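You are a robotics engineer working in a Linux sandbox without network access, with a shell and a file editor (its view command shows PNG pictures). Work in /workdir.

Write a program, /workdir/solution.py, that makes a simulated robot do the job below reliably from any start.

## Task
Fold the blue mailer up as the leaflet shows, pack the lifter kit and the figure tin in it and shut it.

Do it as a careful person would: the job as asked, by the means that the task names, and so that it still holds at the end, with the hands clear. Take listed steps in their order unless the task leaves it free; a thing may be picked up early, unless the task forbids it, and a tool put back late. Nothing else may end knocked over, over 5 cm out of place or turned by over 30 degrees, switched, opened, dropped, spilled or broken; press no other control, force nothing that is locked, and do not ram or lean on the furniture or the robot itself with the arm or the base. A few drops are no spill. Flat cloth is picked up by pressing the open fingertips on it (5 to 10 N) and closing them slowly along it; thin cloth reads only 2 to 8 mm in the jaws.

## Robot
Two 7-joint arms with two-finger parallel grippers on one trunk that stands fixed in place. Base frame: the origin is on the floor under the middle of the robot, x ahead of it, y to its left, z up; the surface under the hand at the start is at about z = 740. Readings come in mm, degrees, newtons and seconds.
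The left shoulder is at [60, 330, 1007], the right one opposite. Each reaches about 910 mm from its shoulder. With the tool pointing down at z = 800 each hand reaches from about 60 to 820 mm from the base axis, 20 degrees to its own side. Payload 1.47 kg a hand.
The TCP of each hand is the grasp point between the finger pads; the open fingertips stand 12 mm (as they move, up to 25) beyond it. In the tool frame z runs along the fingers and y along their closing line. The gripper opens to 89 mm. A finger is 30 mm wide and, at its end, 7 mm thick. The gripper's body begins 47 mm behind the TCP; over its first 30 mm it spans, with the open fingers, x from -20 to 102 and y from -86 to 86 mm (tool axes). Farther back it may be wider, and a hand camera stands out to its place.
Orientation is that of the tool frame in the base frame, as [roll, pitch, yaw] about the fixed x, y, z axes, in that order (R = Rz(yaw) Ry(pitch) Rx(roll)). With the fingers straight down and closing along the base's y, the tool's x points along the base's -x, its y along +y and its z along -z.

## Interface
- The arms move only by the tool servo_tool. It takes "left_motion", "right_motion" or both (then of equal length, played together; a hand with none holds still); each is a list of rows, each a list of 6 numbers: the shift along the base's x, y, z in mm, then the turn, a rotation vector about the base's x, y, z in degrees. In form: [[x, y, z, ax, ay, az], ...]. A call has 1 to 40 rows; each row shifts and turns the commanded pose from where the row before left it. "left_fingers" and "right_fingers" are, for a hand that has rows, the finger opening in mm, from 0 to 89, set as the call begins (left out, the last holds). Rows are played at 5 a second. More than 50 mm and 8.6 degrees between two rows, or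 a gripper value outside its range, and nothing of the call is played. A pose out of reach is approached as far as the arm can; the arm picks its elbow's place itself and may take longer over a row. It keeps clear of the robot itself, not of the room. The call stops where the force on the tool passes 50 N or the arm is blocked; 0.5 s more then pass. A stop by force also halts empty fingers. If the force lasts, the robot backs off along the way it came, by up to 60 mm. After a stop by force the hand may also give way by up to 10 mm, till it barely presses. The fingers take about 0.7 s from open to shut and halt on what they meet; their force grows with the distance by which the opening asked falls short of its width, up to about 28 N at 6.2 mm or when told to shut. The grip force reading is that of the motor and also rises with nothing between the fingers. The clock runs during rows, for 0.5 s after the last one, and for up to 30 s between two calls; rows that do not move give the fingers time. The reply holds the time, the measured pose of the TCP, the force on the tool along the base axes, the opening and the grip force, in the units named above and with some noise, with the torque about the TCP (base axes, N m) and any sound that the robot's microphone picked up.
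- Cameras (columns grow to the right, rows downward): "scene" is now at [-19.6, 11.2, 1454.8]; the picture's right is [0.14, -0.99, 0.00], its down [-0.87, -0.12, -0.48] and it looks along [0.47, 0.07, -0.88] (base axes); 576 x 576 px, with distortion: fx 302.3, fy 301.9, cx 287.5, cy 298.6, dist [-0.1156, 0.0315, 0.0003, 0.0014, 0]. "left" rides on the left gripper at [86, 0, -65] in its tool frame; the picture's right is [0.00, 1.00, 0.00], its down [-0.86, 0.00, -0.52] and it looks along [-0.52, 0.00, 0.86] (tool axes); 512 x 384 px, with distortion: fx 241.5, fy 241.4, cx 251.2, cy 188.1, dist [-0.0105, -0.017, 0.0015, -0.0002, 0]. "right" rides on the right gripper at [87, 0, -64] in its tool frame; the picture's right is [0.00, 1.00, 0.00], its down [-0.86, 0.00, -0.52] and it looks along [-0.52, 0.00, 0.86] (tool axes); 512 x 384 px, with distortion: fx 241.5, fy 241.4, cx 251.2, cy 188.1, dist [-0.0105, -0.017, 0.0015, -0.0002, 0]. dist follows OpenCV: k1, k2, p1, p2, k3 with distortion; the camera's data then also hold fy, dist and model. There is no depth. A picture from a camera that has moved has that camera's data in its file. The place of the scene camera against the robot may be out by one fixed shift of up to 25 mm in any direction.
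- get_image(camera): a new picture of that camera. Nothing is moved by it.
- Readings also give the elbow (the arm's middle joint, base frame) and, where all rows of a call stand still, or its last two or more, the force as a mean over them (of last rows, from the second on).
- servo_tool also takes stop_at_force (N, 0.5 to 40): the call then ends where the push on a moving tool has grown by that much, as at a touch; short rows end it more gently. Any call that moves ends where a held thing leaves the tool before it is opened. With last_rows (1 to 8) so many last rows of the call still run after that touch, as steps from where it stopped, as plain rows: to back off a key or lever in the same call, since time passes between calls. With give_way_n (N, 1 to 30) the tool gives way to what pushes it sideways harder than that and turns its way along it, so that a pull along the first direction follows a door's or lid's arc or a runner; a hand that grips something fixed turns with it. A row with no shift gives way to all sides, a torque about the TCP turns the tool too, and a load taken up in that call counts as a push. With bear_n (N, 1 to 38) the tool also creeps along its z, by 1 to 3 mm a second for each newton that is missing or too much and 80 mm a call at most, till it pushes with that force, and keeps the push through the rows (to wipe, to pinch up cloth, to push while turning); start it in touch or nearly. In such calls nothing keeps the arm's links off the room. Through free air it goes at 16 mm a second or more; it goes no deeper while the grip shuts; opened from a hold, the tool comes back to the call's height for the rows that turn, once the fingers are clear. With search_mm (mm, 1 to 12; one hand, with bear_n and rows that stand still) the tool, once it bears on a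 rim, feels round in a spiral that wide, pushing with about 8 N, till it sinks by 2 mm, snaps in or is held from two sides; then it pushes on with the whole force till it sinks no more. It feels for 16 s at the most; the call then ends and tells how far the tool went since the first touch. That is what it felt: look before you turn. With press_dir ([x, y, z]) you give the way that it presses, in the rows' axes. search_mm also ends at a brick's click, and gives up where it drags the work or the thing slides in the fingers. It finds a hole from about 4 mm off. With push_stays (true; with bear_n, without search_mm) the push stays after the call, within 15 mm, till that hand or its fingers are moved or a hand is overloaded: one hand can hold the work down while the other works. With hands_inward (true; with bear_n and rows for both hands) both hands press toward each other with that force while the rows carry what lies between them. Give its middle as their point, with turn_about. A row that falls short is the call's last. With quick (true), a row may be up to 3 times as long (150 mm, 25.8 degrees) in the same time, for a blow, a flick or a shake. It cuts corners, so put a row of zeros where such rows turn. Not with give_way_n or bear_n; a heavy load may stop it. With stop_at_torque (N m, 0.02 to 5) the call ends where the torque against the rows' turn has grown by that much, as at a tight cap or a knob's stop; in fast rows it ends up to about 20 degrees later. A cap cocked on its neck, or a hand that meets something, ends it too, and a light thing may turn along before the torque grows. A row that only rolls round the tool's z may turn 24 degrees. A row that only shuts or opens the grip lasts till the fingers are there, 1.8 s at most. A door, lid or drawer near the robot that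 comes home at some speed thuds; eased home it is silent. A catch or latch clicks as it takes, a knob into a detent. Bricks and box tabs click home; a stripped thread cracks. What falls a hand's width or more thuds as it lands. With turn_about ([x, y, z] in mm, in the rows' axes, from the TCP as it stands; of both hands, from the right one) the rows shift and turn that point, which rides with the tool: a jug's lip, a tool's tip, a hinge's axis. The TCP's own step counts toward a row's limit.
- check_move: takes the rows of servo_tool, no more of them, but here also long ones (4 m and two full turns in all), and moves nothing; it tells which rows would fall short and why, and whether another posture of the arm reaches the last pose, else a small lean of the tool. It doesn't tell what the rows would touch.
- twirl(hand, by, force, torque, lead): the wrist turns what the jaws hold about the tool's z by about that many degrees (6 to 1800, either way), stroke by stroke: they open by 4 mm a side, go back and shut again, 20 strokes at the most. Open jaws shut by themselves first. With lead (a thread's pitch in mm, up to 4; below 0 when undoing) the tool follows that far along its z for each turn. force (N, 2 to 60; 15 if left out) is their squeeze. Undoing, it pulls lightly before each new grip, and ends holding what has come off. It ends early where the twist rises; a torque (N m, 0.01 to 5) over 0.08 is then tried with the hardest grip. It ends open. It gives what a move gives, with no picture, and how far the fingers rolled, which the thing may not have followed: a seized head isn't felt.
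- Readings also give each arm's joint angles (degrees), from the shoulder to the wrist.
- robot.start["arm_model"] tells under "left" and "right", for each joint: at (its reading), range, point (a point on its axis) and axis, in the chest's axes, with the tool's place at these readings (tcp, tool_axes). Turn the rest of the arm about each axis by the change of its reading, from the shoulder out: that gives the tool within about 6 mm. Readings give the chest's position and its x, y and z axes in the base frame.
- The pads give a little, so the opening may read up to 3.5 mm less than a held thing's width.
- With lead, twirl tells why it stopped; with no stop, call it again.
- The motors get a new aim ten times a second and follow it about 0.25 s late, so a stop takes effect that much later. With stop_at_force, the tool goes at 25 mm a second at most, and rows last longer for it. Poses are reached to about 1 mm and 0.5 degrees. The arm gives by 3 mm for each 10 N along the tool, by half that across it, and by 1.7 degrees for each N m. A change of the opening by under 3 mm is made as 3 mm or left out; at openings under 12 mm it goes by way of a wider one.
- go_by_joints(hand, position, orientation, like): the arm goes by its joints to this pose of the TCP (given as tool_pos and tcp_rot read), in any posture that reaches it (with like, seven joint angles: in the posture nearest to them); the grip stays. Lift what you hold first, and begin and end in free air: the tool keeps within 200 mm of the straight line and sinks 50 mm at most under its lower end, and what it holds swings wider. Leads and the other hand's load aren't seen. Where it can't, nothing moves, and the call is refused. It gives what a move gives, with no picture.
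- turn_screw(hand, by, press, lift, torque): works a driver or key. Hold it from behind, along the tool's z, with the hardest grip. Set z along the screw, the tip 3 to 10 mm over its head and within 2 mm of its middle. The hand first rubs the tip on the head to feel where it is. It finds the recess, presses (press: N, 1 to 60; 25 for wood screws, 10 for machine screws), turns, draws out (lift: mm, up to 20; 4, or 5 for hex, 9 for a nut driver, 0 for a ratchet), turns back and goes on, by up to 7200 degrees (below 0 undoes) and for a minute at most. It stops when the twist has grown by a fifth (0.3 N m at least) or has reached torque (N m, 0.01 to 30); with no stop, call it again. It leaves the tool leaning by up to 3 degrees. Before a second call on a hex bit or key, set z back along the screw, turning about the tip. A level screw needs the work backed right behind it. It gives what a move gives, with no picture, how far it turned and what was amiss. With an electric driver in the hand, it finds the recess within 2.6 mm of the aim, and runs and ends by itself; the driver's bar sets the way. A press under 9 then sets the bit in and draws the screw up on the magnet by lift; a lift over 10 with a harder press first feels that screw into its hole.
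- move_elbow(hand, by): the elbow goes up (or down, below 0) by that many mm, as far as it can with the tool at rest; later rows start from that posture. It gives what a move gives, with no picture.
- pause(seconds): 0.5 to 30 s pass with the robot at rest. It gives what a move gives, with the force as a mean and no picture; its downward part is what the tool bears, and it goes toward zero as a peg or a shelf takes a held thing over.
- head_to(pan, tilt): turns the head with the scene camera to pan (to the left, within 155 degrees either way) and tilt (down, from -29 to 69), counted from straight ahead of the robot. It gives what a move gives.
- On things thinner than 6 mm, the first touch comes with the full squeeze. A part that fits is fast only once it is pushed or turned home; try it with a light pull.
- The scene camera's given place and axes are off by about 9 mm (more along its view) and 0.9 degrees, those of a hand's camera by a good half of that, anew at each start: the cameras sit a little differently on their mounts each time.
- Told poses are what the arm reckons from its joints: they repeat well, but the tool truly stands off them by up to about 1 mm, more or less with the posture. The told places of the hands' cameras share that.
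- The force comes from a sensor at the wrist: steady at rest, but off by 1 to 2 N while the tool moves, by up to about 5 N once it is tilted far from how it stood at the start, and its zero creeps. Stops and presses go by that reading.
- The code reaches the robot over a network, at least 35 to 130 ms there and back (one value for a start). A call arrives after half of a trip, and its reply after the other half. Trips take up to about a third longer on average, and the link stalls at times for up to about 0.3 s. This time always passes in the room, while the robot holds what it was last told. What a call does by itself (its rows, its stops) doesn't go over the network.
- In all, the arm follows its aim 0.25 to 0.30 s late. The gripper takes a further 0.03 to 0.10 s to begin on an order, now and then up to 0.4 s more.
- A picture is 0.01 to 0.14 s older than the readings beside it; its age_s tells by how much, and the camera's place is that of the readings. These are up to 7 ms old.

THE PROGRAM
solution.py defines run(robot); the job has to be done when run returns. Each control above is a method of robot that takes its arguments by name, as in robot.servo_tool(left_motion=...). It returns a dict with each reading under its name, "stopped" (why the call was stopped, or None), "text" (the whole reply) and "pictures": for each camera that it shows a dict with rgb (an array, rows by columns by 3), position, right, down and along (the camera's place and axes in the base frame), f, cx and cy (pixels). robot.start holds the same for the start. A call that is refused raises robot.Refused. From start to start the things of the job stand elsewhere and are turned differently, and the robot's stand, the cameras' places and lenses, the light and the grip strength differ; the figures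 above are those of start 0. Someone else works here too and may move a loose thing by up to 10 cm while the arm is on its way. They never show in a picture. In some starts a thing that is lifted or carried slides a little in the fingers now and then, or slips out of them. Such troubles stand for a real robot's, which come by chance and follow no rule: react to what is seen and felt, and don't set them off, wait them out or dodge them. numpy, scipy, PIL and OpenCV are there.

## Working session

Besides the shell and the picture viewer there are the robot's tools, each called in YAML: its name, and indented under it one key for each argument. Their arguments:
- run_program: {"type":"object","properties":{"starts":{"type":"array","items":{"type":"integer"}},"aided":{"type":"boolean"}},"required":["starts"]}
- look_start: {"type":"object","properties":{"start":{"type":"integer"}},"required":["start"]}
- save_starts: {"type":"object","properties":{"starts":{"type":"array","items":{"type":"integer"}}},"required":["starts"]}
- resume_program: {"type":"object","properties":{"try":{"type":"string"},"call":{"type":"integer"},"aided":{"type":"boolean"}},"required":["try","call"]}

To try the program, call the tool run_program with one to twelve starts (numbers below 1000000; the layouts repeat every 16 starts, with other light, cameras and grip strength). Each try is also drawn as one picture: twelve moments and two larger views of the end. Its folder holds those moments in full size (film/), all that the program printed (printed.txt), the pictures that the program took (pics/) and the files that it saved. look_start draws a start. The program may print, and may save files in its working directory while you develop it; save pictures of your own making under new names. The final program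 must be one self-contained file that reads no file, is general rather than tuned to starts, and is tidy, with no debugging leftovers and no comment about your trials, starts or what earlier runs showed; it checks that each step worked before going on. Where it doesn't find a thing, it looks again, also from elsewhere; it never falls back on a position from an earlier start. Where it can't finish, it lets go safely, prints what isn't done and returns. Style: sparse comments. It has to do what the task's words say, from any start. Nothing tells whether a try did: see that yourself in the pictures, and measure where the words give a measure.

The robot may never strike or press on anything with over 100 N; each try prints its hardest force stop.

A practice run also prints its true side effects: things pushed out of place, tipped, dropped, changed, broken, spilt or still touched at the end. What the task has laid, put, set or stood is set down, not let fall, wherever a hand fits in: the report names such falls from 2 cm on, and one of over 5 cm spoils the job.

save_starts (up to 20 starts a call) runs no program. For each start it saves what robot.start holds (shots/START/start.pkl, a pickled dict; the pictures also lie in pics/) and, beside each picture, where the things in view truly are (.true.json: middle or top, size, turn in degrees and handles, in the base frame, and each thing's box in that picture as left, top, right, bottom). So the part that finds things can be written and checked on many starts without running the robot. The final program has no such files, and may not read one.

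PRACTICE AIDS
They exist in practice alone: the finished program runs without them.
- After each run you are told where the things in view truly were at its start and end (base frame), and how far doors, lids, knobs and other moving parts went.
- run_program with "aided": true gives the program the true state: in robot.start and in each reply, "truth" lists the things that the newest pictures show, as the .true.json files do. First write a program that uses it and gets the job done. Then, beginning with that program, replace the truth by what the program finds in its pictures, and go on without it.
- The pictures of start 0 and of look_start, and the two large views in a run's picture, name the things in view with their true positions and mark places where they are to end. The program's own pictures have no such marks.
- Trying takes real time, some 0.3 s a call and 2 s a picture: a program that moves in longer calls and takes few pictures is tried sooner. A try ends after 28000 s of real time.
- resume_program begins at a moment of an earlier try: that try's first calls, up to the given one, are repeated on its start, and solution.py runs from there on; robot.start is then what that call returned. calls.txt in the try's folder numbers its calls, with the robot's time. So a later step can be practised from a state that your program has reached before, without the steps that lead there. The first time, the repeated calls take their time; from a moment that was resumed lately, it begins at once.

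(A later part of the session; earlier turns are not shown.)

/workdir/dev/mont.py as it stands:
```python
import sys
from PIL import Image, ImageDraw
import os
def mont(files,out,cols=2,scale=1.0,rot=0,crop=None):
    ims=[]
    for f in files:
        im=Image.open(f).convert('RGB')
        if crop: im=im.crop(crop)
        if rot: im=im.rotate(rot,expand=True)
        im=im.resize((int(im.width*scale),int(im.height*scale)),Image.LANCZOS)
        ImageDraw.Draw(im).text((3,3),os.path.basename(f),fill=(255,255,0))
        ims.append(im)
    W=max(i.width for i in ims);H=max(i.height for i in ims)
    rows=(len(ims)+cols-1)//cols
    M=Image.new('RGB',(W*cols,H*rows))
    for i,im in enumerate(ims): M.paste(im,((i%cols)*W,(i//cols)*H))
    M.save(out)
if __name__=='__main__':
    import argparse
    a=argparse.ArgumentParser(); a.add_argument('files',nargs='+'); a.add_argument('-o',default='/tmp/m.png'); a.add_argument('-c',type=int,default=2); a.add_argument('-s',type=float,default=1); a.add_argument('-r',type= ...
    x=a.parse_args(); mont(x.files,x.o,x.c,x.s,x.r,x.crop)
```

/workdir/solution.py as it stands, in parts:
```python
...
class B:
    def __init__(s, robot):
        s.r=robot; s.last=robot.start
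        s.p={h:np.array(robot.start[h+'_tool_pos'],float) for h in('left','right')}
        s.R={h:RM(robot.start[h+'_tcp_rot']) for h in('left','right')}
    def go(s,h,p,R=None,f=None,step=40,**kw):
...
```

View /tmp/m.png

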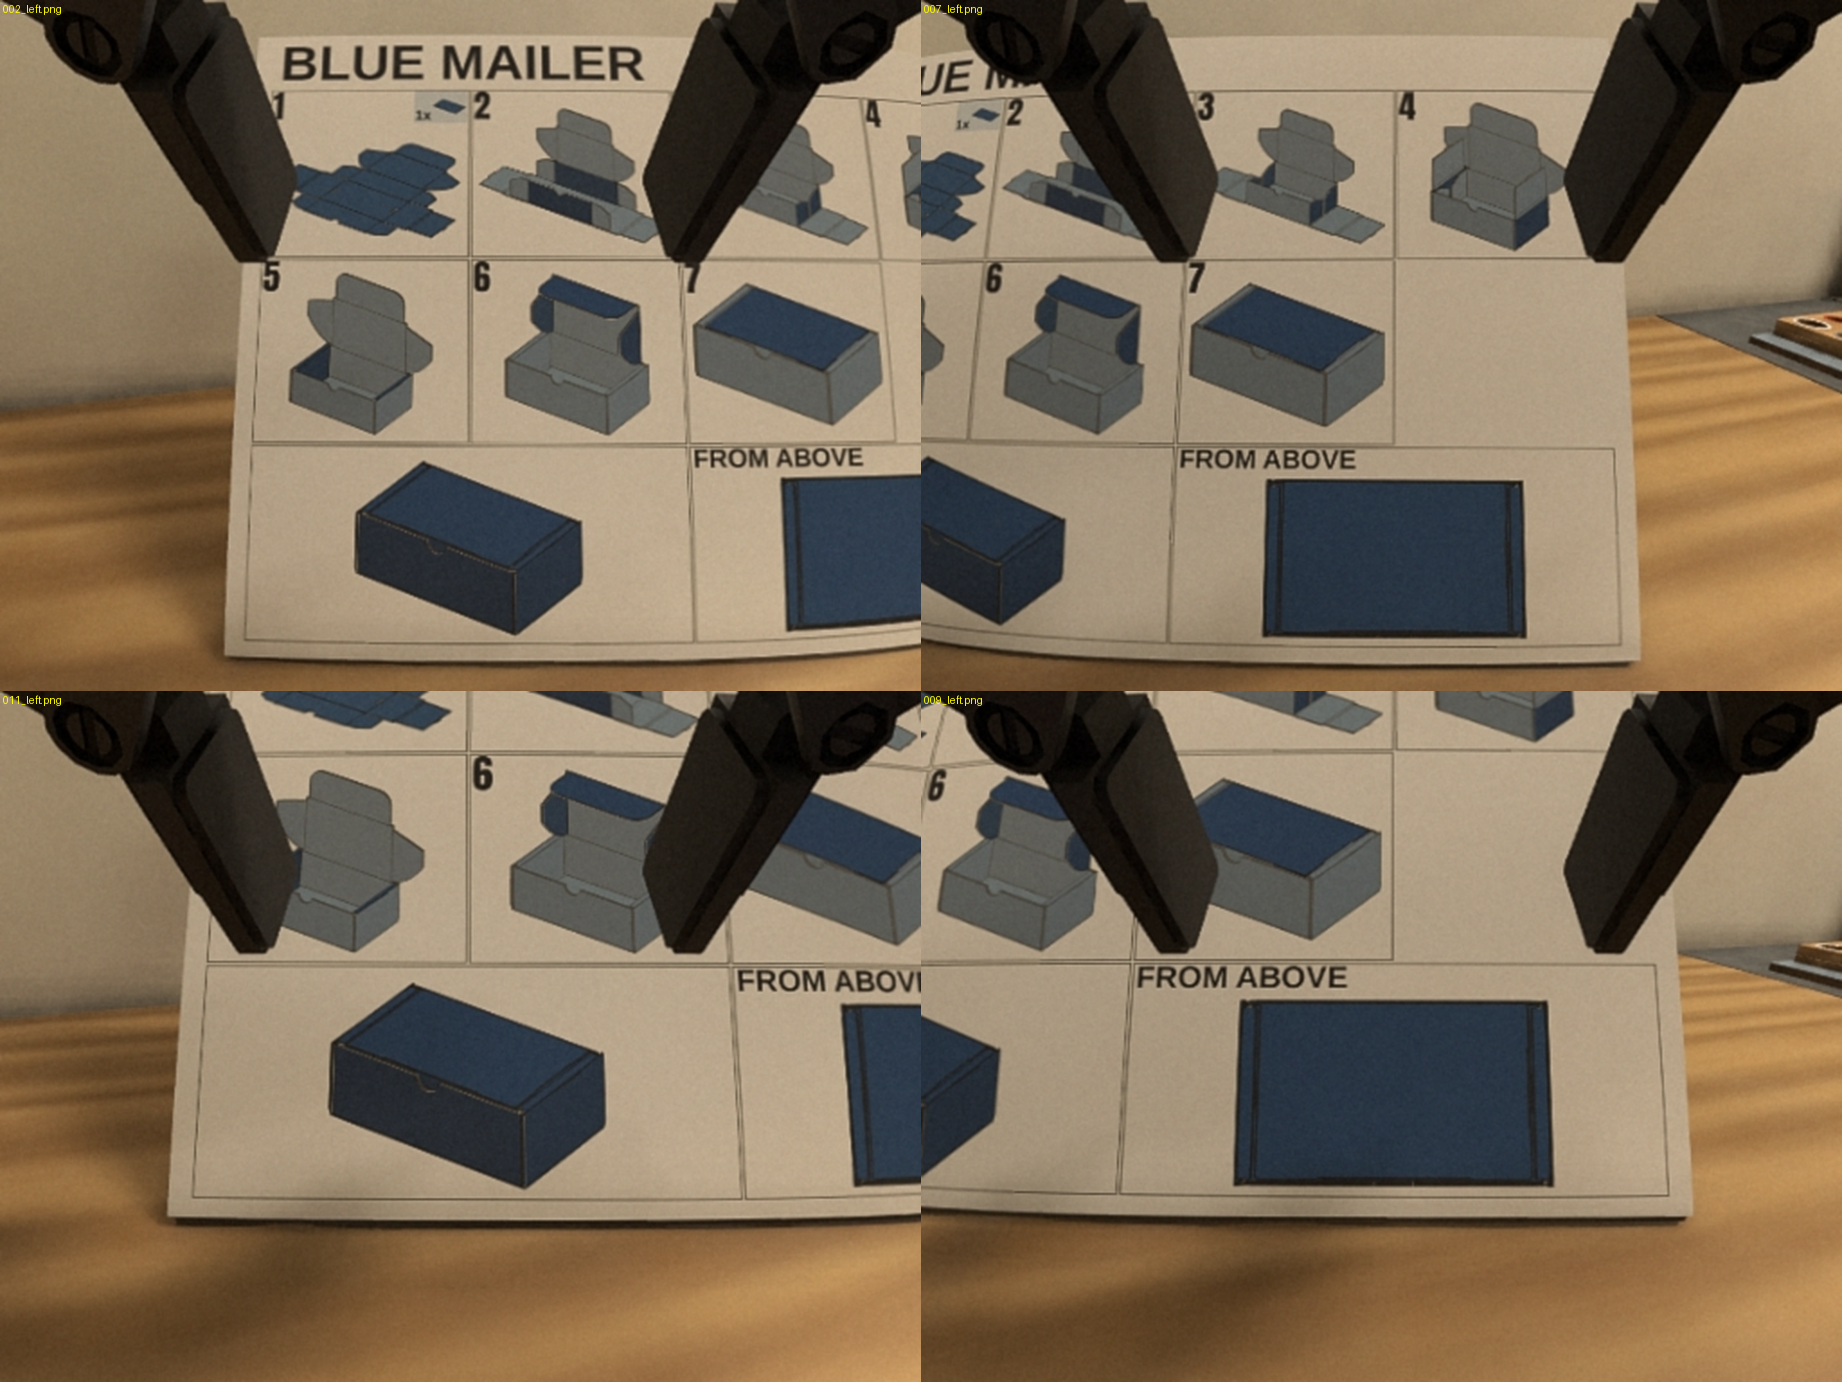

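View /tmp/m2.png

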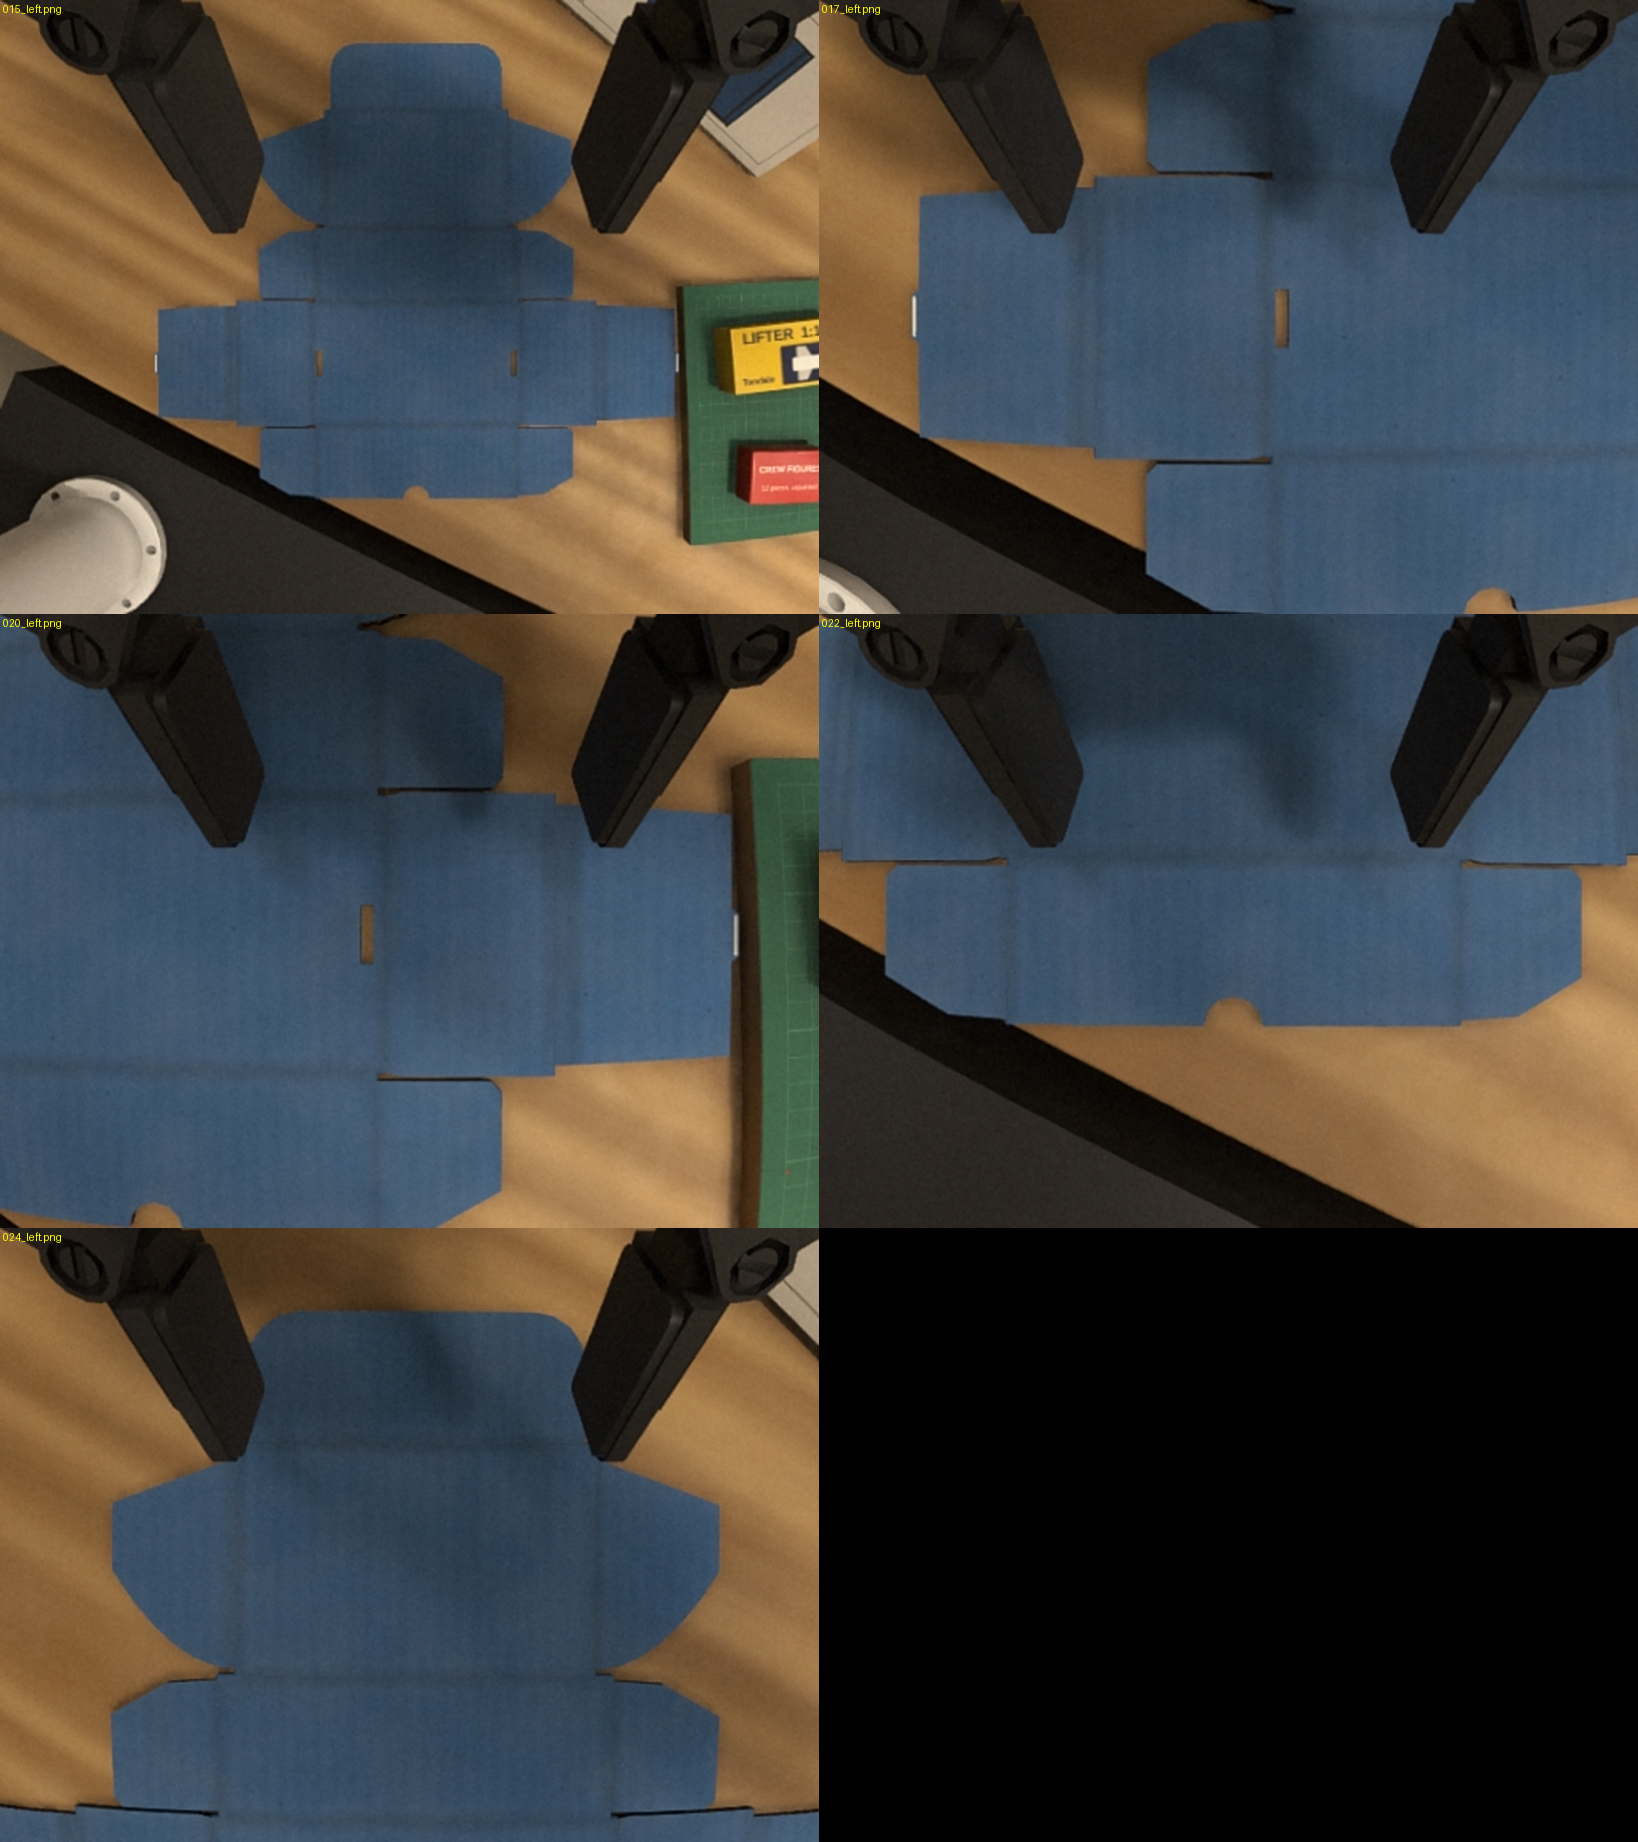

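```bash
cd /workdir; cat > dev/cam.py <<'EOF'
import numpy as np, json, cv2
from PIL import Image
def load(png):
    c=json.load(open(png[:-4]+'.json')); c['rgb']=np.array(Image.open(png).convert('RGB')); return c
def project(c,P):
    P=np.asarray(P,float); d=P-np.array(c['position'])
    z=d@np.array(c['along']); x=d@np.array(c['right'])/z; y=d@np.array(c['down'])/z
    k1,k2,p1,p2,k3=c['dist']; r=x*x+y*y; g=1+k1*r+k2*r*r+k3*r**3
    xd=x*g+2*p1*x*y+p2*(r+2*x*x); yd=y*g+p1*(r+2*y*y)+2*p2*x*y
    return np.stack([c['f']*xd+c['cx'],c['fy']*yd+c['cy']],-1)
def ortho(c,o,u,v,ur,vr,res):
    U,V=np.meshgrid(np.arange(ur[1],ur[0],-res),np.arange(vr[1],vr[0],-res),indexing='ij')
    P=np.array(o)+U[...,None]*u+V[...,None]*v
    q=project(c,P).astype(np.float32)
    return cv2.remap(c['rgb'],q[...,0],q[...,1],cv2.INTER_CUBIC)
EOF
python3 - <<'EOF'
import json,glob,numpy as np,collections
acc=collections.defaultdict(list)
for f in glob.glob('/workdir/shots/*/pics/*.true.json'):
    T={t['name']:t for t in json.load(open(f))['things']}
    S={t['name']:t for t in json.load(open(f.rsplit('_',1)[0]+'_scene.true.json'))['things']}
    m=S['blue mailer']; 
    o=np.array(m['centre']); d=np.array(S['blue mailer tuck flap']['handles'][0])-o if 'blue mailer tuck flap' in S else None
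    if d is None: continue
    u=d/np.linalg.norm(d); v=np.array([-u[1],u[0],0])
    for n,t in T.items():
        if 'mailer' in n and 'leaf' not in n:
            for k in ('centre','pivot','handles'):
                if k in t:
                    p=np.array(t[k]).reshape(-1,3)[0]-o
                    acc[(n,k)].append([p@u,p@v,p[2]])
for k in sorted(acc): print(k,len(acc[k]),np.round(np.mean(acc[k],0),1),np.round(np.std(acc[k],0),1))
EOF
python3 - <<'EOF'
import sys; sys.path.insert(0,'/workdir/dev')
from cam import *
a=np.radians(26.85); u=np.array([np.cos(a),np.sin(a),0]); v=np.array([-u[1],u[0],0]); o=np.array([329,153,743.])
c=load('/workdir/runs/002_start0/pics/015_left.png')
res=1/3
im=ortho(c,o,u,v,(-130,290),(-240,240),res)
for k in range(-120,290,20):
    y=int((290-k)/res); cv2.line(im,(0,y),(im.shape[1],y),(255,255,255) if k else (255,0,0),1); cv2.putText(im,str(k),(2,y-2),0,0.5,(0,0,0),1)
for k in range(-220,240,20):
    x=int((240-k)/res); cv2.line(im,(x,0),(x,im.shape[0]),(255,255,255) if k else (255,0,0),1); cv2.putText(im,str(k),(x+2,14),0,0.5,(0,0,0),1)
Image.fromarray(im).save('/tmp/m.png')
EOF
```

```text
('blue mailer', 'centre') 21 [0. 0. 0.] [0. 0. 0.]
('blue mailer back wall', 'centre') 21 [83.4 -0.   0. ] [0.3 0.2 0. ]
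('blue mailer back wall', 'pivot') 21 [51.9  0.1  0. ] [0.3 0.3 0. ]
('blue mailer front wall', 'centre') 3 [-82.3  -0.2   0. ] [0. 0. 0.]
('blue mailer front wall', 'pivot') 3 [-51.   -0.4   0. ] [0. 0. 0.]
('blue mailer left back ear', 'centre') 21 [ 82.  107.7   0. ] [0.4 0.4 0. ]
('blue mailer left back ear', 'handles') 21 [ 78.  124.6   0. ] [0.6 0.4 0. ]
('blue mailer left back ear', 'pivot') 21 [84.  85.1  0. ] [0.5 0.3 0. ]
('blue mailer left front ear', 'centre') 9 [-81.6 107.1   0. ] [0.3 0.5 0. ]
('blue mailer left front ear', 'handles') 9 [-77.9 124.3   0. ] [0.5 0.3 0. ]
('blue mailer left front ear', 'pivot') 9 [-83.8  84.7   0. ] [0.2 0.7 0. ]
('blue mailer left inner wall', 'centre') 15 [1.000e-01 1.889e+02 0.000e+00] [0.5 0.3 0. ]
('blue mailer left inner wall', 'handles') 15 [-1.00e-01  2.12e+02  0.00e+00] [0.4 0.3 0. ]
('blue mailer left inner wall', 'pivot') 15 [  0.  158.2   0. ] [0.4 0.5 0. ]
('blue mailer left lid wing', 'centre') 21 [164.7 100.3   0. ] [0.4 0.3 0. ]
('blue mailer left lid wing', 'handles') 21 [174.3 123.1   0. ] [0.3 0.3 0. ]
('blue mailer left lid wing', 'pivot') 21 [163.2  77.3   0. ] [0.3 0.3 0. ]
('blue mailer left outer wall', 'centre') 21 [  0.3 120.3   0. ] [0.6 0.4 0. ]
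('blue mailer left outer wall', 'pivot') 21 [ 0.4 88.5  0. ] [0.3 0.5 0. ]
('blue mailer left wall top', 'centre') 21 [  0.4 155.    0. ] [0.5 0.4 0. ]
('blue mailer left wall top', 'pivot') 21 [  0.3 151.5   0. ] [0.6 0.5 0. ]
('blue mailer lid', 'centre') 21 [164.8   0.3   0. ] [0.5 0.4 0. ]
('blue mailer lid', 'pivot') 21 [1.149e+02 1.000e-01 0.000e+00] [0.4 0.3 0. ]
('blue mailer right back ear', 'centre') 18 [  81.8 -107.3    0. ] [0.4 0.3 0. ]
('blue mailer right back ear', 'handles') 18 [  77.9 -124.3    0. ] [0.4 0.4 0. ]
('blue mailer right back ear', 'pivot') 18 [ 83.9 -84.9   0. ] [0.3 0.3 0. ]
('blue mailer right inner wall', 'centre') 9 [  -0.2 -188.5    0. ] [0.1 0.3 0. ]
('blue mailer right inner wall', 'handles') 9 [-1.000e-01 -2.122e+02  0.000e+00] [0.3 0.2 0. ]
('blue mailer right inner wall', 'pivot') 9 [   0.2 -158.     0. ] [0.1 0.2 0. ]
('blue mailer right lid wing', 'centre') 21 [164.4 -99.9   0. ] [0.2 0.2 0. ]
('blue mailer right lid wing', 'handles') 21 [ 174.3 -122.9    0. ] [0.3 0.4 0. ]
('blue mailer right lid wing', 'pivot') 21 [163.  -76.8   0. ] [0.3 0.2 0. ]
('blue mailer right outer wall', 'centre') 9 [  -0.  -119.6    0. ] [0.2 0.3 0. ]
('blue mailer right outer wall', 'pivot') 9 [  0.4 -87.8   0. ] [0.3 0.2 0. ]
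('blue mailer tuck flap', 'centre') 21 [2.424e+02 1.000e-01 0.000e+00] [0.5 0.3 0. ]
('blue mailer tuck flap', 'handles') 21 [262.6  -0.    0. ] [0.4 0.  0. ]
('blue mailer tuck flap', 'pivot') 21 [2.143e+02 1.000e-01 0.000e+00] [0.5 0.5 0. ]
```

View /tmp/m.png

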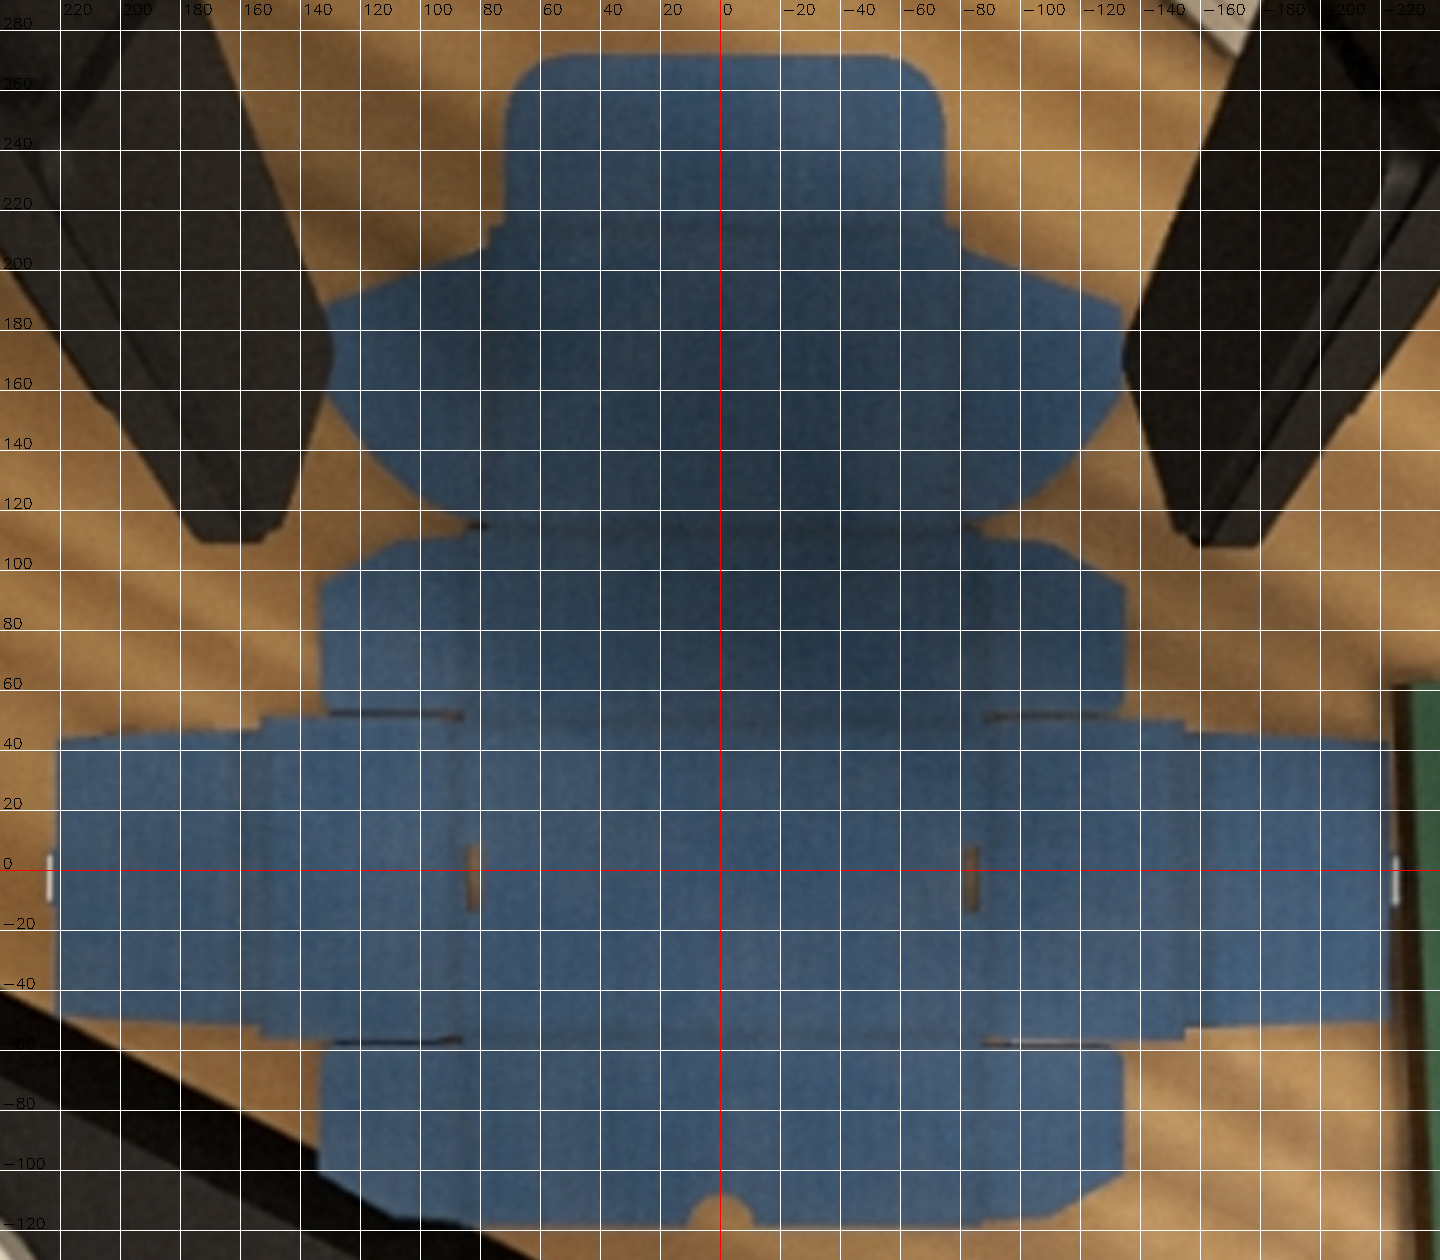

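```bash
cd /workdir; cat > dev/lib0.py <<'EOF'
import numpy as np, json
from scipy.spatial.transform import Rotation as Rot
np.set_printoptions(precision=1,suppress=True,linewidth=200)
HANDS=('left','right')
def RM(rpy): return Rot.from_euler('xyz', rpy, degrees=True).as_matrix()
def unit(a): a=np.array(a,float); return a/np.linalg.norm(a)
def rot(axis,deg): return Rot.from_rotvec(unit(axis)*np.radians(deg)).as_matrix()
def tool(z,y=None,x=None):
    z=unit(z)
    if y is None: y=np.cross(z,x)
    y=np.array(y,float); y=unit(y-z*(y@z))
    return np.c_[np.cross(y,z),y,z]
def tipz(w):
    return -90.9+np.sqrt(55**2-(w/2+26-35)**2)+61
class B:
    def __init__(s, robot):
        s.r=robot; s.last=robot.start; s.n=0
        s.p={h:np.array(robot.start[h+'_tool_pos'],float) for h in HANDS}
        s.R={h:RM(robot.start[h+'_tcp_rot']) for h in HANDS}
        s.o=np.zeros(3); s.F=np.eye(3); s.T={}
        s.note(robot.start)
    def note(s,o):
        s.new={t['name'].replace('blue mailer ',''):t for t in o.get('truth',[]) or []}
        s.T.update(s.new)
    def frame_truth(s):
        m=s.T['blue mailer']; o=np.array(m['centre'],float); o[2]=740
        a=np.radians(m['yaw']+90); 
        if 'tuck flap' in s.T and abs(s.T['lid']['now'])<1 and abs(s.T['back wall']['now'])<1:
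            d=np.array(s.T['tuck flap']['handles'][0])-o; a=np.arctan2(d[1],d[0])
        s.o=o; s.F=rot([0,0,1],np.degrees(a))
    def pos(s,h): return s.F.T@(np.array(s.last[h+'_tool_pos'])-s.o)
    def ori(s,h): return s.F.T@RM(s.last[h+'_tcp_rot'])
    def cmd(s,h): return s.F.T@(s.p[h]-s.o), s.F.T@s.R[h]
    def force(s,h): return s.F.T@np.array(s.last[h+'_ft_force'])
    def sync(s,h):
        s.p[h]=np.array(s.last[h+'_tool_pos'],float); s.R[h]=RM(s.last[h+'_tcp_rot'])
    def show(s,tag,hs=HANDS):
        o=s.last
        print(s.n,tag,' | '.join(f"{h[0]} {s.pos(h)} e{s.pos(h)-s.cmd(h)[0]} F{s.force(h)} w{o[h+'_gripper_width']}" for h in hs),o['stopped'] or '',*[f'{k}={v}' for k,v in o.items() if 'sound' in k or 'heard' in k])
    def path(s,step=40,turn=8,lf=None,rf=None,tag='',left=None,right=None,quiet=False,**kw):
        P={h:list(x) for h,x in (('left',left),('right',right)) if x is not None}
        K=max(len(x) for x in P.values())
        rows={h:[] for h in P}
        for k in range(K):
            d={}
            for h in P:
                p,R=P[h][min(k,len(P[h])-1)]
                p=s.p[h] if p is None else s.o+s.F@np.array(p,float); R=s.R[h] if R is None else s.F@R
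                d[h]=np.r_[p-s.p[h],np.degrees(Rot.from_matrix(R@s.R[h].T).as_rotvec())]
                s.p[h]=p; s.R[h]=R
            n=int(max(max(1,np.ceil(np.linalg.norm(x[:3])/step-1e-6),np.ceil(np.linalg.norm(x[3:])/turn-1e-6)) for x in d.values()))
            for h in P: rows[h]+=[(d[h]/n).tolist()]*n
        N=len(next(iter(rows.values())))
        for i in range(0,N,40):
            a={h+'_motion':rows[h][i:i+40] for h in P}
            if lf is not None: a['left_fingers']=lf
            if rf is not None: a['right_fingers']=rf
            o=s.r.servo_tool(**a,**kw); s.last=o; s.n+=1
            if o['stopped']: break
        if not quiet: s.show(tag,list(P))
        if o['stopped'] or 'bear_n' in kw:
            for h in P: s.sync(h)
        return o
    def go(s,h,p,R=None,f=None,**kw):
        if f is not None: kw[h[0]+'f']=f
        return s.path(**{h:[(p,R)]},**kw)
    def by(s,h,d,**kw): return s.go(h,s.cmd(h)[0]+np.array(d,float),**kw)
    def seq(s,h,L,f=None,**kw):
        if f is not None: kw[h[0]+'f']=f
        return s.path(**{h:L},**kw)
    def pause(s,t,tag='pause'):
        s.last=s.r.pause(seconds=t); s.n+=1; s.show(tag)
    def look(s,*cams):
        for c in cams:
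            o=s.r.get_image(camera=c); s.n+=1; s.note(o)
            print(s.n,'  see',c,{k:t['now'] for k,t in s.new.items() if 'now' in t and abs(t['now'])>0.5},[(s.F.T@(np.array(t['centre'])-s.o),t['yaw'],t['tilt']) for k,t in s.new.items() if k=='blue mailer'])
        return o
EOF
cat > dev/e1.py <<'EOF'
def run(robot):
    b=B(robot); b.frame_truth()
    D=[0,0,-1]
    Rr=tool([0,np.sin(np.radians(25)),-np.cos(np.radians(25))],x=[0,-1,0])
    Rl=tool(D,y=[1,0,0]) ; Rl=tool(D,x=[0,1,0])
    b.path(left=[([-150,40,120],Rl)],right=[([20,-65,100],Rr)],lf=0,rf=0)
    b.path(left=[([-125,40,35],Rl)],right=[([20,-65,40],Rr)])
    o=b.by('right',[0,0,-20],stop_at_force=5,step=2); print(o['text']); print({k:v for k,v in o.items() if k not in('truth','text')})
    b.pause(0.5)
    b.by('right',[0,0,-2]); b.pause(0.5)
    b.by('right',[0,0,-1]); b.pause(0.5)
    b.go('left',[-130,10,32])
    b.by('left',[0,0,-15],stop_at_force=3,step=1); b.pause(0.5)
    b.by('left',[0,0,1]); b.pause(0.5)
    b.look('left','right','scene')
    b.by('left',[15,0,0],stop_at_force=3,step=1); b.pause(0.5)
    p0=b.cmd('left')[0]; L=62.5
    b.by('left',[0.5,0,0])
    for th in (5,10,20,30,45,60):
        t=np.radians(th)
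        b.go('left',p0+[L*(1-np.cos(t))+0.5,0,L*np.sin(t)],step=3)
        if th in(20,60): b.look('right','left')
    b.by('left',[-40,0,0])
    b.look('right','left','scene')
EOF
cat dev/lib0.py dev/e1.py > solution.py
```

```text
(no output)
```

run_program:
  starts: [11]
  aided: true

```text
start 11: the program ran to its end; ended at 38 s after 33 calls; force stops 0; side effects: none; picture: runs/003_start11/film.png
truly, at the start (base frame, mm): blue mailer middle [442.0, 231.0, 741.0], turned -87.0 degrees; lifter kit middle [441.0, -127.0, 759.0], turned 41.0 degrees; blue mailer inside top [446.0, 231.0, 743.0], turned -87.0 degrees; figure tin middle [502.0, -205.0, 758.0], turned 34.0 degrees; blue mailer front wall middle [359.0, 226.0, 741.0], turned to 0.0 degrees (shut 90.0, open 0.0); blue mailer right front ear middle [366.0, 119.0, 741.0], turned to -0.0 degrees (shut 90.0, open 0.0); blue mailer right outer wall middle [448.0, 111.0, 741.0], turned to -0.0 degrees (shut 90.0, open 0.0); blue mailer back wall middle [525.0, 235.0, 741.0], turned to -0.0 degrees (shut 90.0, open 0.0); blue mailer left front ear middle [355.0, 334.0, 741.0], turned to -0.0 degrees (shut 90.0, open 0.0); blue mailer left outer wall middle [435.0, 351.0, 741.0], turned to -0.0 degrees (shut 90.0, open 0.0); blue mailer right wall top middle [450.0, 76.0, 741.0], turned to -0.0 degrees (shut 90.0, open 0.0); blue mailer right back ear middle [529.0, 128.0, 741.0], turned to 0.0 degrees (shut 90.0, open 0.0); blue mailer left back ear middle [518.0, 342.0, 741.0], turned to 0.0 degrees (shut 90.0, open 0.0); blue mailer left wall top middle [434.0, 385.0, 741.0], turned to -0.0 degrees (shut 90.0, open 0.0); swap goods board middle [472.0, -166.0, 745.0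], turned 38.0 degrees; blue mailer right inner wall middle [451.0, 42.0, 741.0], turned to -0.0 degrees (shut 90.0, open 0.0)
truly, at the end (base frame, mm): blue mailer middle [442.0, 231.0, 741.0], turned -87.0 degrees; lifter kit middle [441.0, -127.0, 759.0], turned 41.0 degrees; blue mailer inside top [446.0, 231.0, 743.0], turned -87.0 degrees; figure tin middle [502.0, -205.0, 758.0], turned 34.0 degrees; blue mailer right outer wall middle [448.0, 111.0, 741.0], turned to -0.0 degrees (shut 90.0, open 0.0); blue mailer right wall top middle [450.0, 76.0, 741.0], turned to -0.0 degrees (shut 90.0, open 0.0); blue mailer right back ear middle [529.0, 128.0, 741.0], turned to 0.0 degrees (shut 90.0, open 0.0); blue mailer right front ear middle [366.0, 119.0, 741.0], turned to -0.0 degrees (shut 90.0, open 0.0); blue mailer right inner wall middle [451.0, 42.0, 741.0], turned to -0.0 degrees (shut 90.0, open 0.0); blue mailer back wall middle [525.0, 235.0, 741.0], turned to -0.0 degrees (shut 90.0, open 0.0); blue mailer front wall middle [359.0, 226.0, 741.0], turned to 0.0 degrees (shut 90.0, open 0.0); blue mailer right lid wing middle [611.0, 139.0, 741.0], turned to 0.0 degrees (shut 90.0, open 0.0); blue mailer lid middle [606.0, 239.0, 741.0], turned to -0.0 degrees (shut 90.0, open 0.0); blue mailer left front ear middle [355.0, 334.0, 741.0], turned to -0.0 degrees (shut 90.0, open 0.0); blue mailer left back ear middle [518.0, 342.0, 741.0], turned to 0.0 degrees (shut 90.0, open 0.0); blue mailer left outer wall middle [435.0, 351.0, 741.0], turned to -0.0 degrees (shut 90.0, open 0.0)
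truly, parts that move: blue mailer front wall turns from 90 (shut) to 0 (open) degrees: 0 at the start, 0 to 0 on the way, 0 at the end; blue mailer right front ear turns from 90 (shut) to 0 (open) degrees: -0 at the start, -0 to -0 on the way, -0 at the end; blue mailer right outer wall turns from 90 (shut) to 0 (open) degrees: -0 at the start, -0 to -0 on the way, -0 at the end; blue mailer back wall turns from 90 (shut) to 0 (open) degrees: -0 at the start, -0 to -0 on the way, -0 at the end; blue mailer left front ear turns from 90 (shut) to 0 (open) degrees: -0 at the start, -0 to -0 on the way, -0 at the end; blue mailer left outer wall turns from 90 (shut) to 0 (open) degrees: -0 at the start, -0 to -0 on the way, -0 at the end; blue mailer right wall top turns from 90 (shut) to 0 (open) degrees: -0 at the start, -0 to -0 on the way, -0 at the end; blue mailer right back ear turns from 90 (shut) to 0 (open) degrees: 0 at the start, 0 to 0 on the way, 0 at the end
.0], [0.0, 1.0, 0.0], [0.0, 0.0, 1.0]], 'head pan, tilt': [0.3, 51.8], 'pictures': {}}
4 pause l [-137.    33.2  135.5] e[-12.   -6.8 100.5] F[-0.1 -0.1  0.2] w0.0 | r [  9.7 -89.9  83.3] e[-10.3 -24.9  63.3] F[-0.3 -0.1  0.3] w0.0 
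5  r [  9.6 -89.7  81.2] e[-10.4 -24.7  63.2] F[-0.3 -0.4  0.5] w0.0 
6 pause l [-137.    33.2  135.5] e[-12.   -6.8 100.5] F[-0.2  0.   0.1] w0.0 | r [  9.6 -89.7  81.4] e[-10.4 -24.7  63.4] F[-0.4 -0.2  0.2] w0.0 
7  r [  9.8 -89.6  80.1] e[-10.2 -24.6  63.1] F[-0.2  0.1  0.2] w0.0 
8 pause l [-137.    33.2  135.5] e[-12.   -6.8 100.5] F[-0.1 -0.1  0.2] w0.0 | r [  9.8 -89.6  80.3] e[-10.2 -24.6  63.3] F[-0.4 -0.3  0. ] w0.0 
9  l [-142.1    3.3  132.1] e[-12.1  -6.7 100.1] F[-0.2 -0.6  0.3] w0.0 
10  l [-141.6    3.2  117.3] e[-11.6  -6.8 100.3] F[-0.1 -0.1  0.2] w0.0 
11 pause l [-141.5    3.2  117.4] e[-11.5  -6.8 100.4] F[-0.2  0.   0.1] w0.0 | r [  9.8 -89.6  80.3] e[-10.2 -24.6  63.3] F[-0.5 -0.3  0.2] w0.0 
12  l [-141.4    3.2  118.4] e[-11.4  -6.8 100.4] F[ 0.1 -0.1  0.3] w0.0 
13 pause l [-141.4    3.2  118.4] e[-11.4  -6.8 100.4] F[-0.  -0.2  0.2] w0.0 | r [  9.8 -89.6  80.3] e[-10.2 -24.6  63.3] F[-0.1 -0.5  0.1] w0.0 
14   see left {} [(array([0., 0., 1.]), -87.0, 0)]
15   see right {} [(array([0., 0., 1.]), -87.0, 0)]
16   see scene {} [(array([0., 0., 1.]), -87.0, 0)]
17  l [-126.6    3.8  118.5] e[-11.6  -6.2 100.5] F[0.1 0.1 0. ] w0.0 
18 pause l [-126.7    3.8  118.5] e[-11.7  -6.2 100.5] F[-0.2  0.  -0.1] w0.0 | r [  9.8 -89.6  80.2] e[-10.2 -24.6  63.2] F[-0.3 -0.1  0.1] w0.0 
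19  l [-126.7    3.8  118.5] e[-12.2  -6.2 100.5] F[-0.2  0.   0.1] w0.0 
20  l [-125.9    3.6  123.8] e[-11.6  -6.4 100.4] F[-0.  -0.3  0. ] w0.0 
21  l [-125.1    3.7  129.4] e[-11.5  -6.3 100.5] F[-0.  -0.2  0. ] w0.0 
22  l [-122.4    3.4  139.6] e[-11.7  -6.6 100.2] F[ 0.1 -0.2  0.1] w0.0 
23   see right {} [(array([0., 0., 1.]), -87.0, 0)]
24   see left {} [(array([0., 0., 1.]), -87.0, 0)]
25  l [-118.1    4.3  149.7] e[-12.   -5.7 100.5] F[-0.1 -0.3  0.1] w0.0 
26  l [-108.2    3.7  163.1] e[-12.   -6.3 100.9] F[ 0.1 -0.2  0.1] w0.0 
27  l [-94.4   3.6 173.3] e[-11.2  -6.4 101.2] F[-0.1 -0.2  0. ] w0.0 
28   see right {} [(array([0., 0., 1.]), -87.0, 0)]
29   see left {} [(array([0., 0., 1.]), -87.0, 0)]
30  l [-134.2    4.   173. ] e[-10.9  -6.  100.9] F[0.  0.1 0.1] w0.0 
31   see right {} [(array([0., 0., 1.]), -87.0, 0)]
32   see left {} [(array([0., 0., 1.]), -87.0, 0)]
33   see scene {} [(array([0., 0., 1.]), -87.0, 0)]
```

```bash
cd /workdir; head -c 3500 runs/003_start11/printed.txt; python3 dev/mont.py runs/003_start11/pics/*_scene.png runs/003_start11/film/05*.png -c 2
```

```text
1  l [-137.9   34.2  139.5] e[12.1 -5.8 19.5] F[ 0.1 -0.2  0.3] w0.0 | r [ 10.6 -90.3 123.1] e[ -9.4 -25.3  23.1] F[-0.3 -0.1 -0.2] w0.0 
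2  l [-136.9   33.2  135.5] e[-11.9  -6.8 100.5] F[-0.1  0.   0.3] w0.0 | r [  9.8 -90.1 103.3] e[-10.2 -25.1  63.3] F[ 0.1 -0.   0. ] w0.0 
3  r [  9.7 -89.9  83.1] e[-10.3 -24.9  63.1] F[-0.2 -0.3  0.2] w0.0 
time_s: 8.1
left_tool_pos: [303.4, 257.0, 875.5]
left_tcp_rot: [179.9, -0.2, 102.9]
left_ft_force: [-0.2, -0.1, 0.1]
left_moment: [0.0, -0.03, 0.0]
left_gripper_width: 0.0
left_grip_force: 22.4
left_joint angles: [106.4, -116.0, -59.1, 156.7, -72.1, 126.0, -175.6]
left_elbow: [180.9, 580.9, 903.1]
right_tool_pos: [456.4, 141.7, 823.1]
right_tcp_rot: [177.8, 22.7, -98.0]
right_ft_force: [-0.2, -0.3, 0.2]
right_moment: [0.02, -0.04, -0.01]
right_gripper_width: 0.0
right_grip_force: 23.3
right_joint angles: [163.7, -91.4, -87.0, 103.7, -90.5, 70.5, -175.1]
right_elbow: [356.0, -362.1, 1003.2]
right joints allow a turn about the tool's z of: [350.0, 0.0]
chest position: [0.1, -0.0, 1007.1]
chest axes: [[1.0, 0.0, 0.0], [0.0, 1.0, 0.0], [0.0, 0.0, 1.0]]
head pan, tilt: [0.3, 51.8]
{'stopped': None, 'time_s': 8.1, 'left_tool_pos': [303.4, 257.0, 875.5], 'left_tcp_rot': [179.9, -0.2, 102.9], 'left_ft_force': [-0.2, -0.1, 0.1], 'left_moment': [0.0, -0.03, 0.0], 'left_gripper_width': 0.0, 'left_grip_force': 22.4, 'left_joint angles': [106.4, -116.0, -59.1, 156.7, -72.1, 126.0, -175.6], 'left_elbow': [180.9, 580.9, 903.1], 'right_tool_pos': [456.4, 141.7, 823.1], 'right_tcp_rot': [177.8, 22.7, -98.0], 'right_ft_force': [-0.2, -0.3, 0.2], 'right_moment': [0.02, -0.04, -0.01], 'right_gripper_width': 0.0, 'right_grip_force': 23.3, 'right_joint angles': [163.7, -91.4, -87.0, 103.7, -90.5, 70.5, -175.1], 'right_elbow': [356.0, -362.1, 1003.2], "right joints allow a turn about the tool's z of": [350.0, 0.0], 'chest position': [0.1, -0.0, 1007.1], 'chest axes': [[1.0, 0.0, 0.0], [0.0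, 1.0, 0.0], [0.0, 0.0, 1.0]], 'head pan, tilt': [0.3, 51.8], 'pictures': {}}
4 pause l [-137.    33.2  135.5] e[-12.   -6.8 100.5] F[-0.1 -0.1  0.2] w0.0 | r [  9.7 -89.9  83.3] e[-10.3 -24.9  63.3] F[-0.3 -0.1  0.3] w0.0 
5  r [  9.6 -89.7  81.2] e[-10.4 -24.7  63.2] F[-0.3 -0.4  0.5] w0.0 
6 pause l [-137.    33.2  135.5] e[-12.   -6.8 100.5] F[-0.2  0.   0.1] w0.0 | r [  9.6 -89.7  81.4] e[-10.4 -24.7  63.4] F[-0.4 -0.2  0.2] w0.0 
7  r [  9.8 -89.6  80.1] e[-10.2 -24.6  63.1] F[-0.2  0.1  0.2] w0.0 
8 pause l [-137.    33.2  135.5] e[-12.   -6.8 100.5] F[-0.1 -0.1  0.2] w0.0 | r [  9.8 -89.6  80.3] e[-10.2 -24.6  63.3] F[-0.4 -0.3  0. ] w0.0 
9  l [-142.1    3.3  132.1] e[-12.1  -6.7 100.1] F[-0.2 -0.6  0.3] w0.0 
10  l [-141.6    3.2  117.3] e[-11.6  -6.8 100.3] F[-0.1 -0.1  0.2] w0.0 
11 pause l [-141.5    3.2  117.4] e[-11.5  -6.8 100.4] F[-0.2  0.   0.1] w0.0 | r [  9.8 -89.6  80.3] e[-10.2 -24.6  63.3] F[-0.5 -0.3  0.2] w0.0 
12  l [-141.4    3.2  118.4] e[-11.4  -6.8 100.4] F[ 0.1 -0.1  0.3] w0.0 
13 pause l [-141.4    3.2  118.4] e[-11.4  -6.8 100.4] F[-0.  -0.2  0.2] w0.0 | r [  9.8 -89.6  80.3] e[-10.2 -24.6  63.3] F[-0.1 -0.5  0.1] w0.0 
14   see left {} [(array([0., 0., 1.]), -87.0, 0)]
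15   see right {} [(array([0., 0., 1.]), -87.0, 0)]
16   see scene {} [(array([0., 0., 1.]), -87.0, 0)]
17  l [-126.6    3.8  118.5] e[-11.6  -6.2 100.5] F[0.1 0.1 0. ] w0.0 
18 pause l [-126.7    3.8  118.5] e[-11.7  -6.2 100.5] F[-0.2  0.  -0.1] w0.0 | r [  9.8 -89.6  80.2] e[-10.2 -24.6  63.2] F[-0.3 -0.1  0.1] w0.0 
19  l [-126.7 
```

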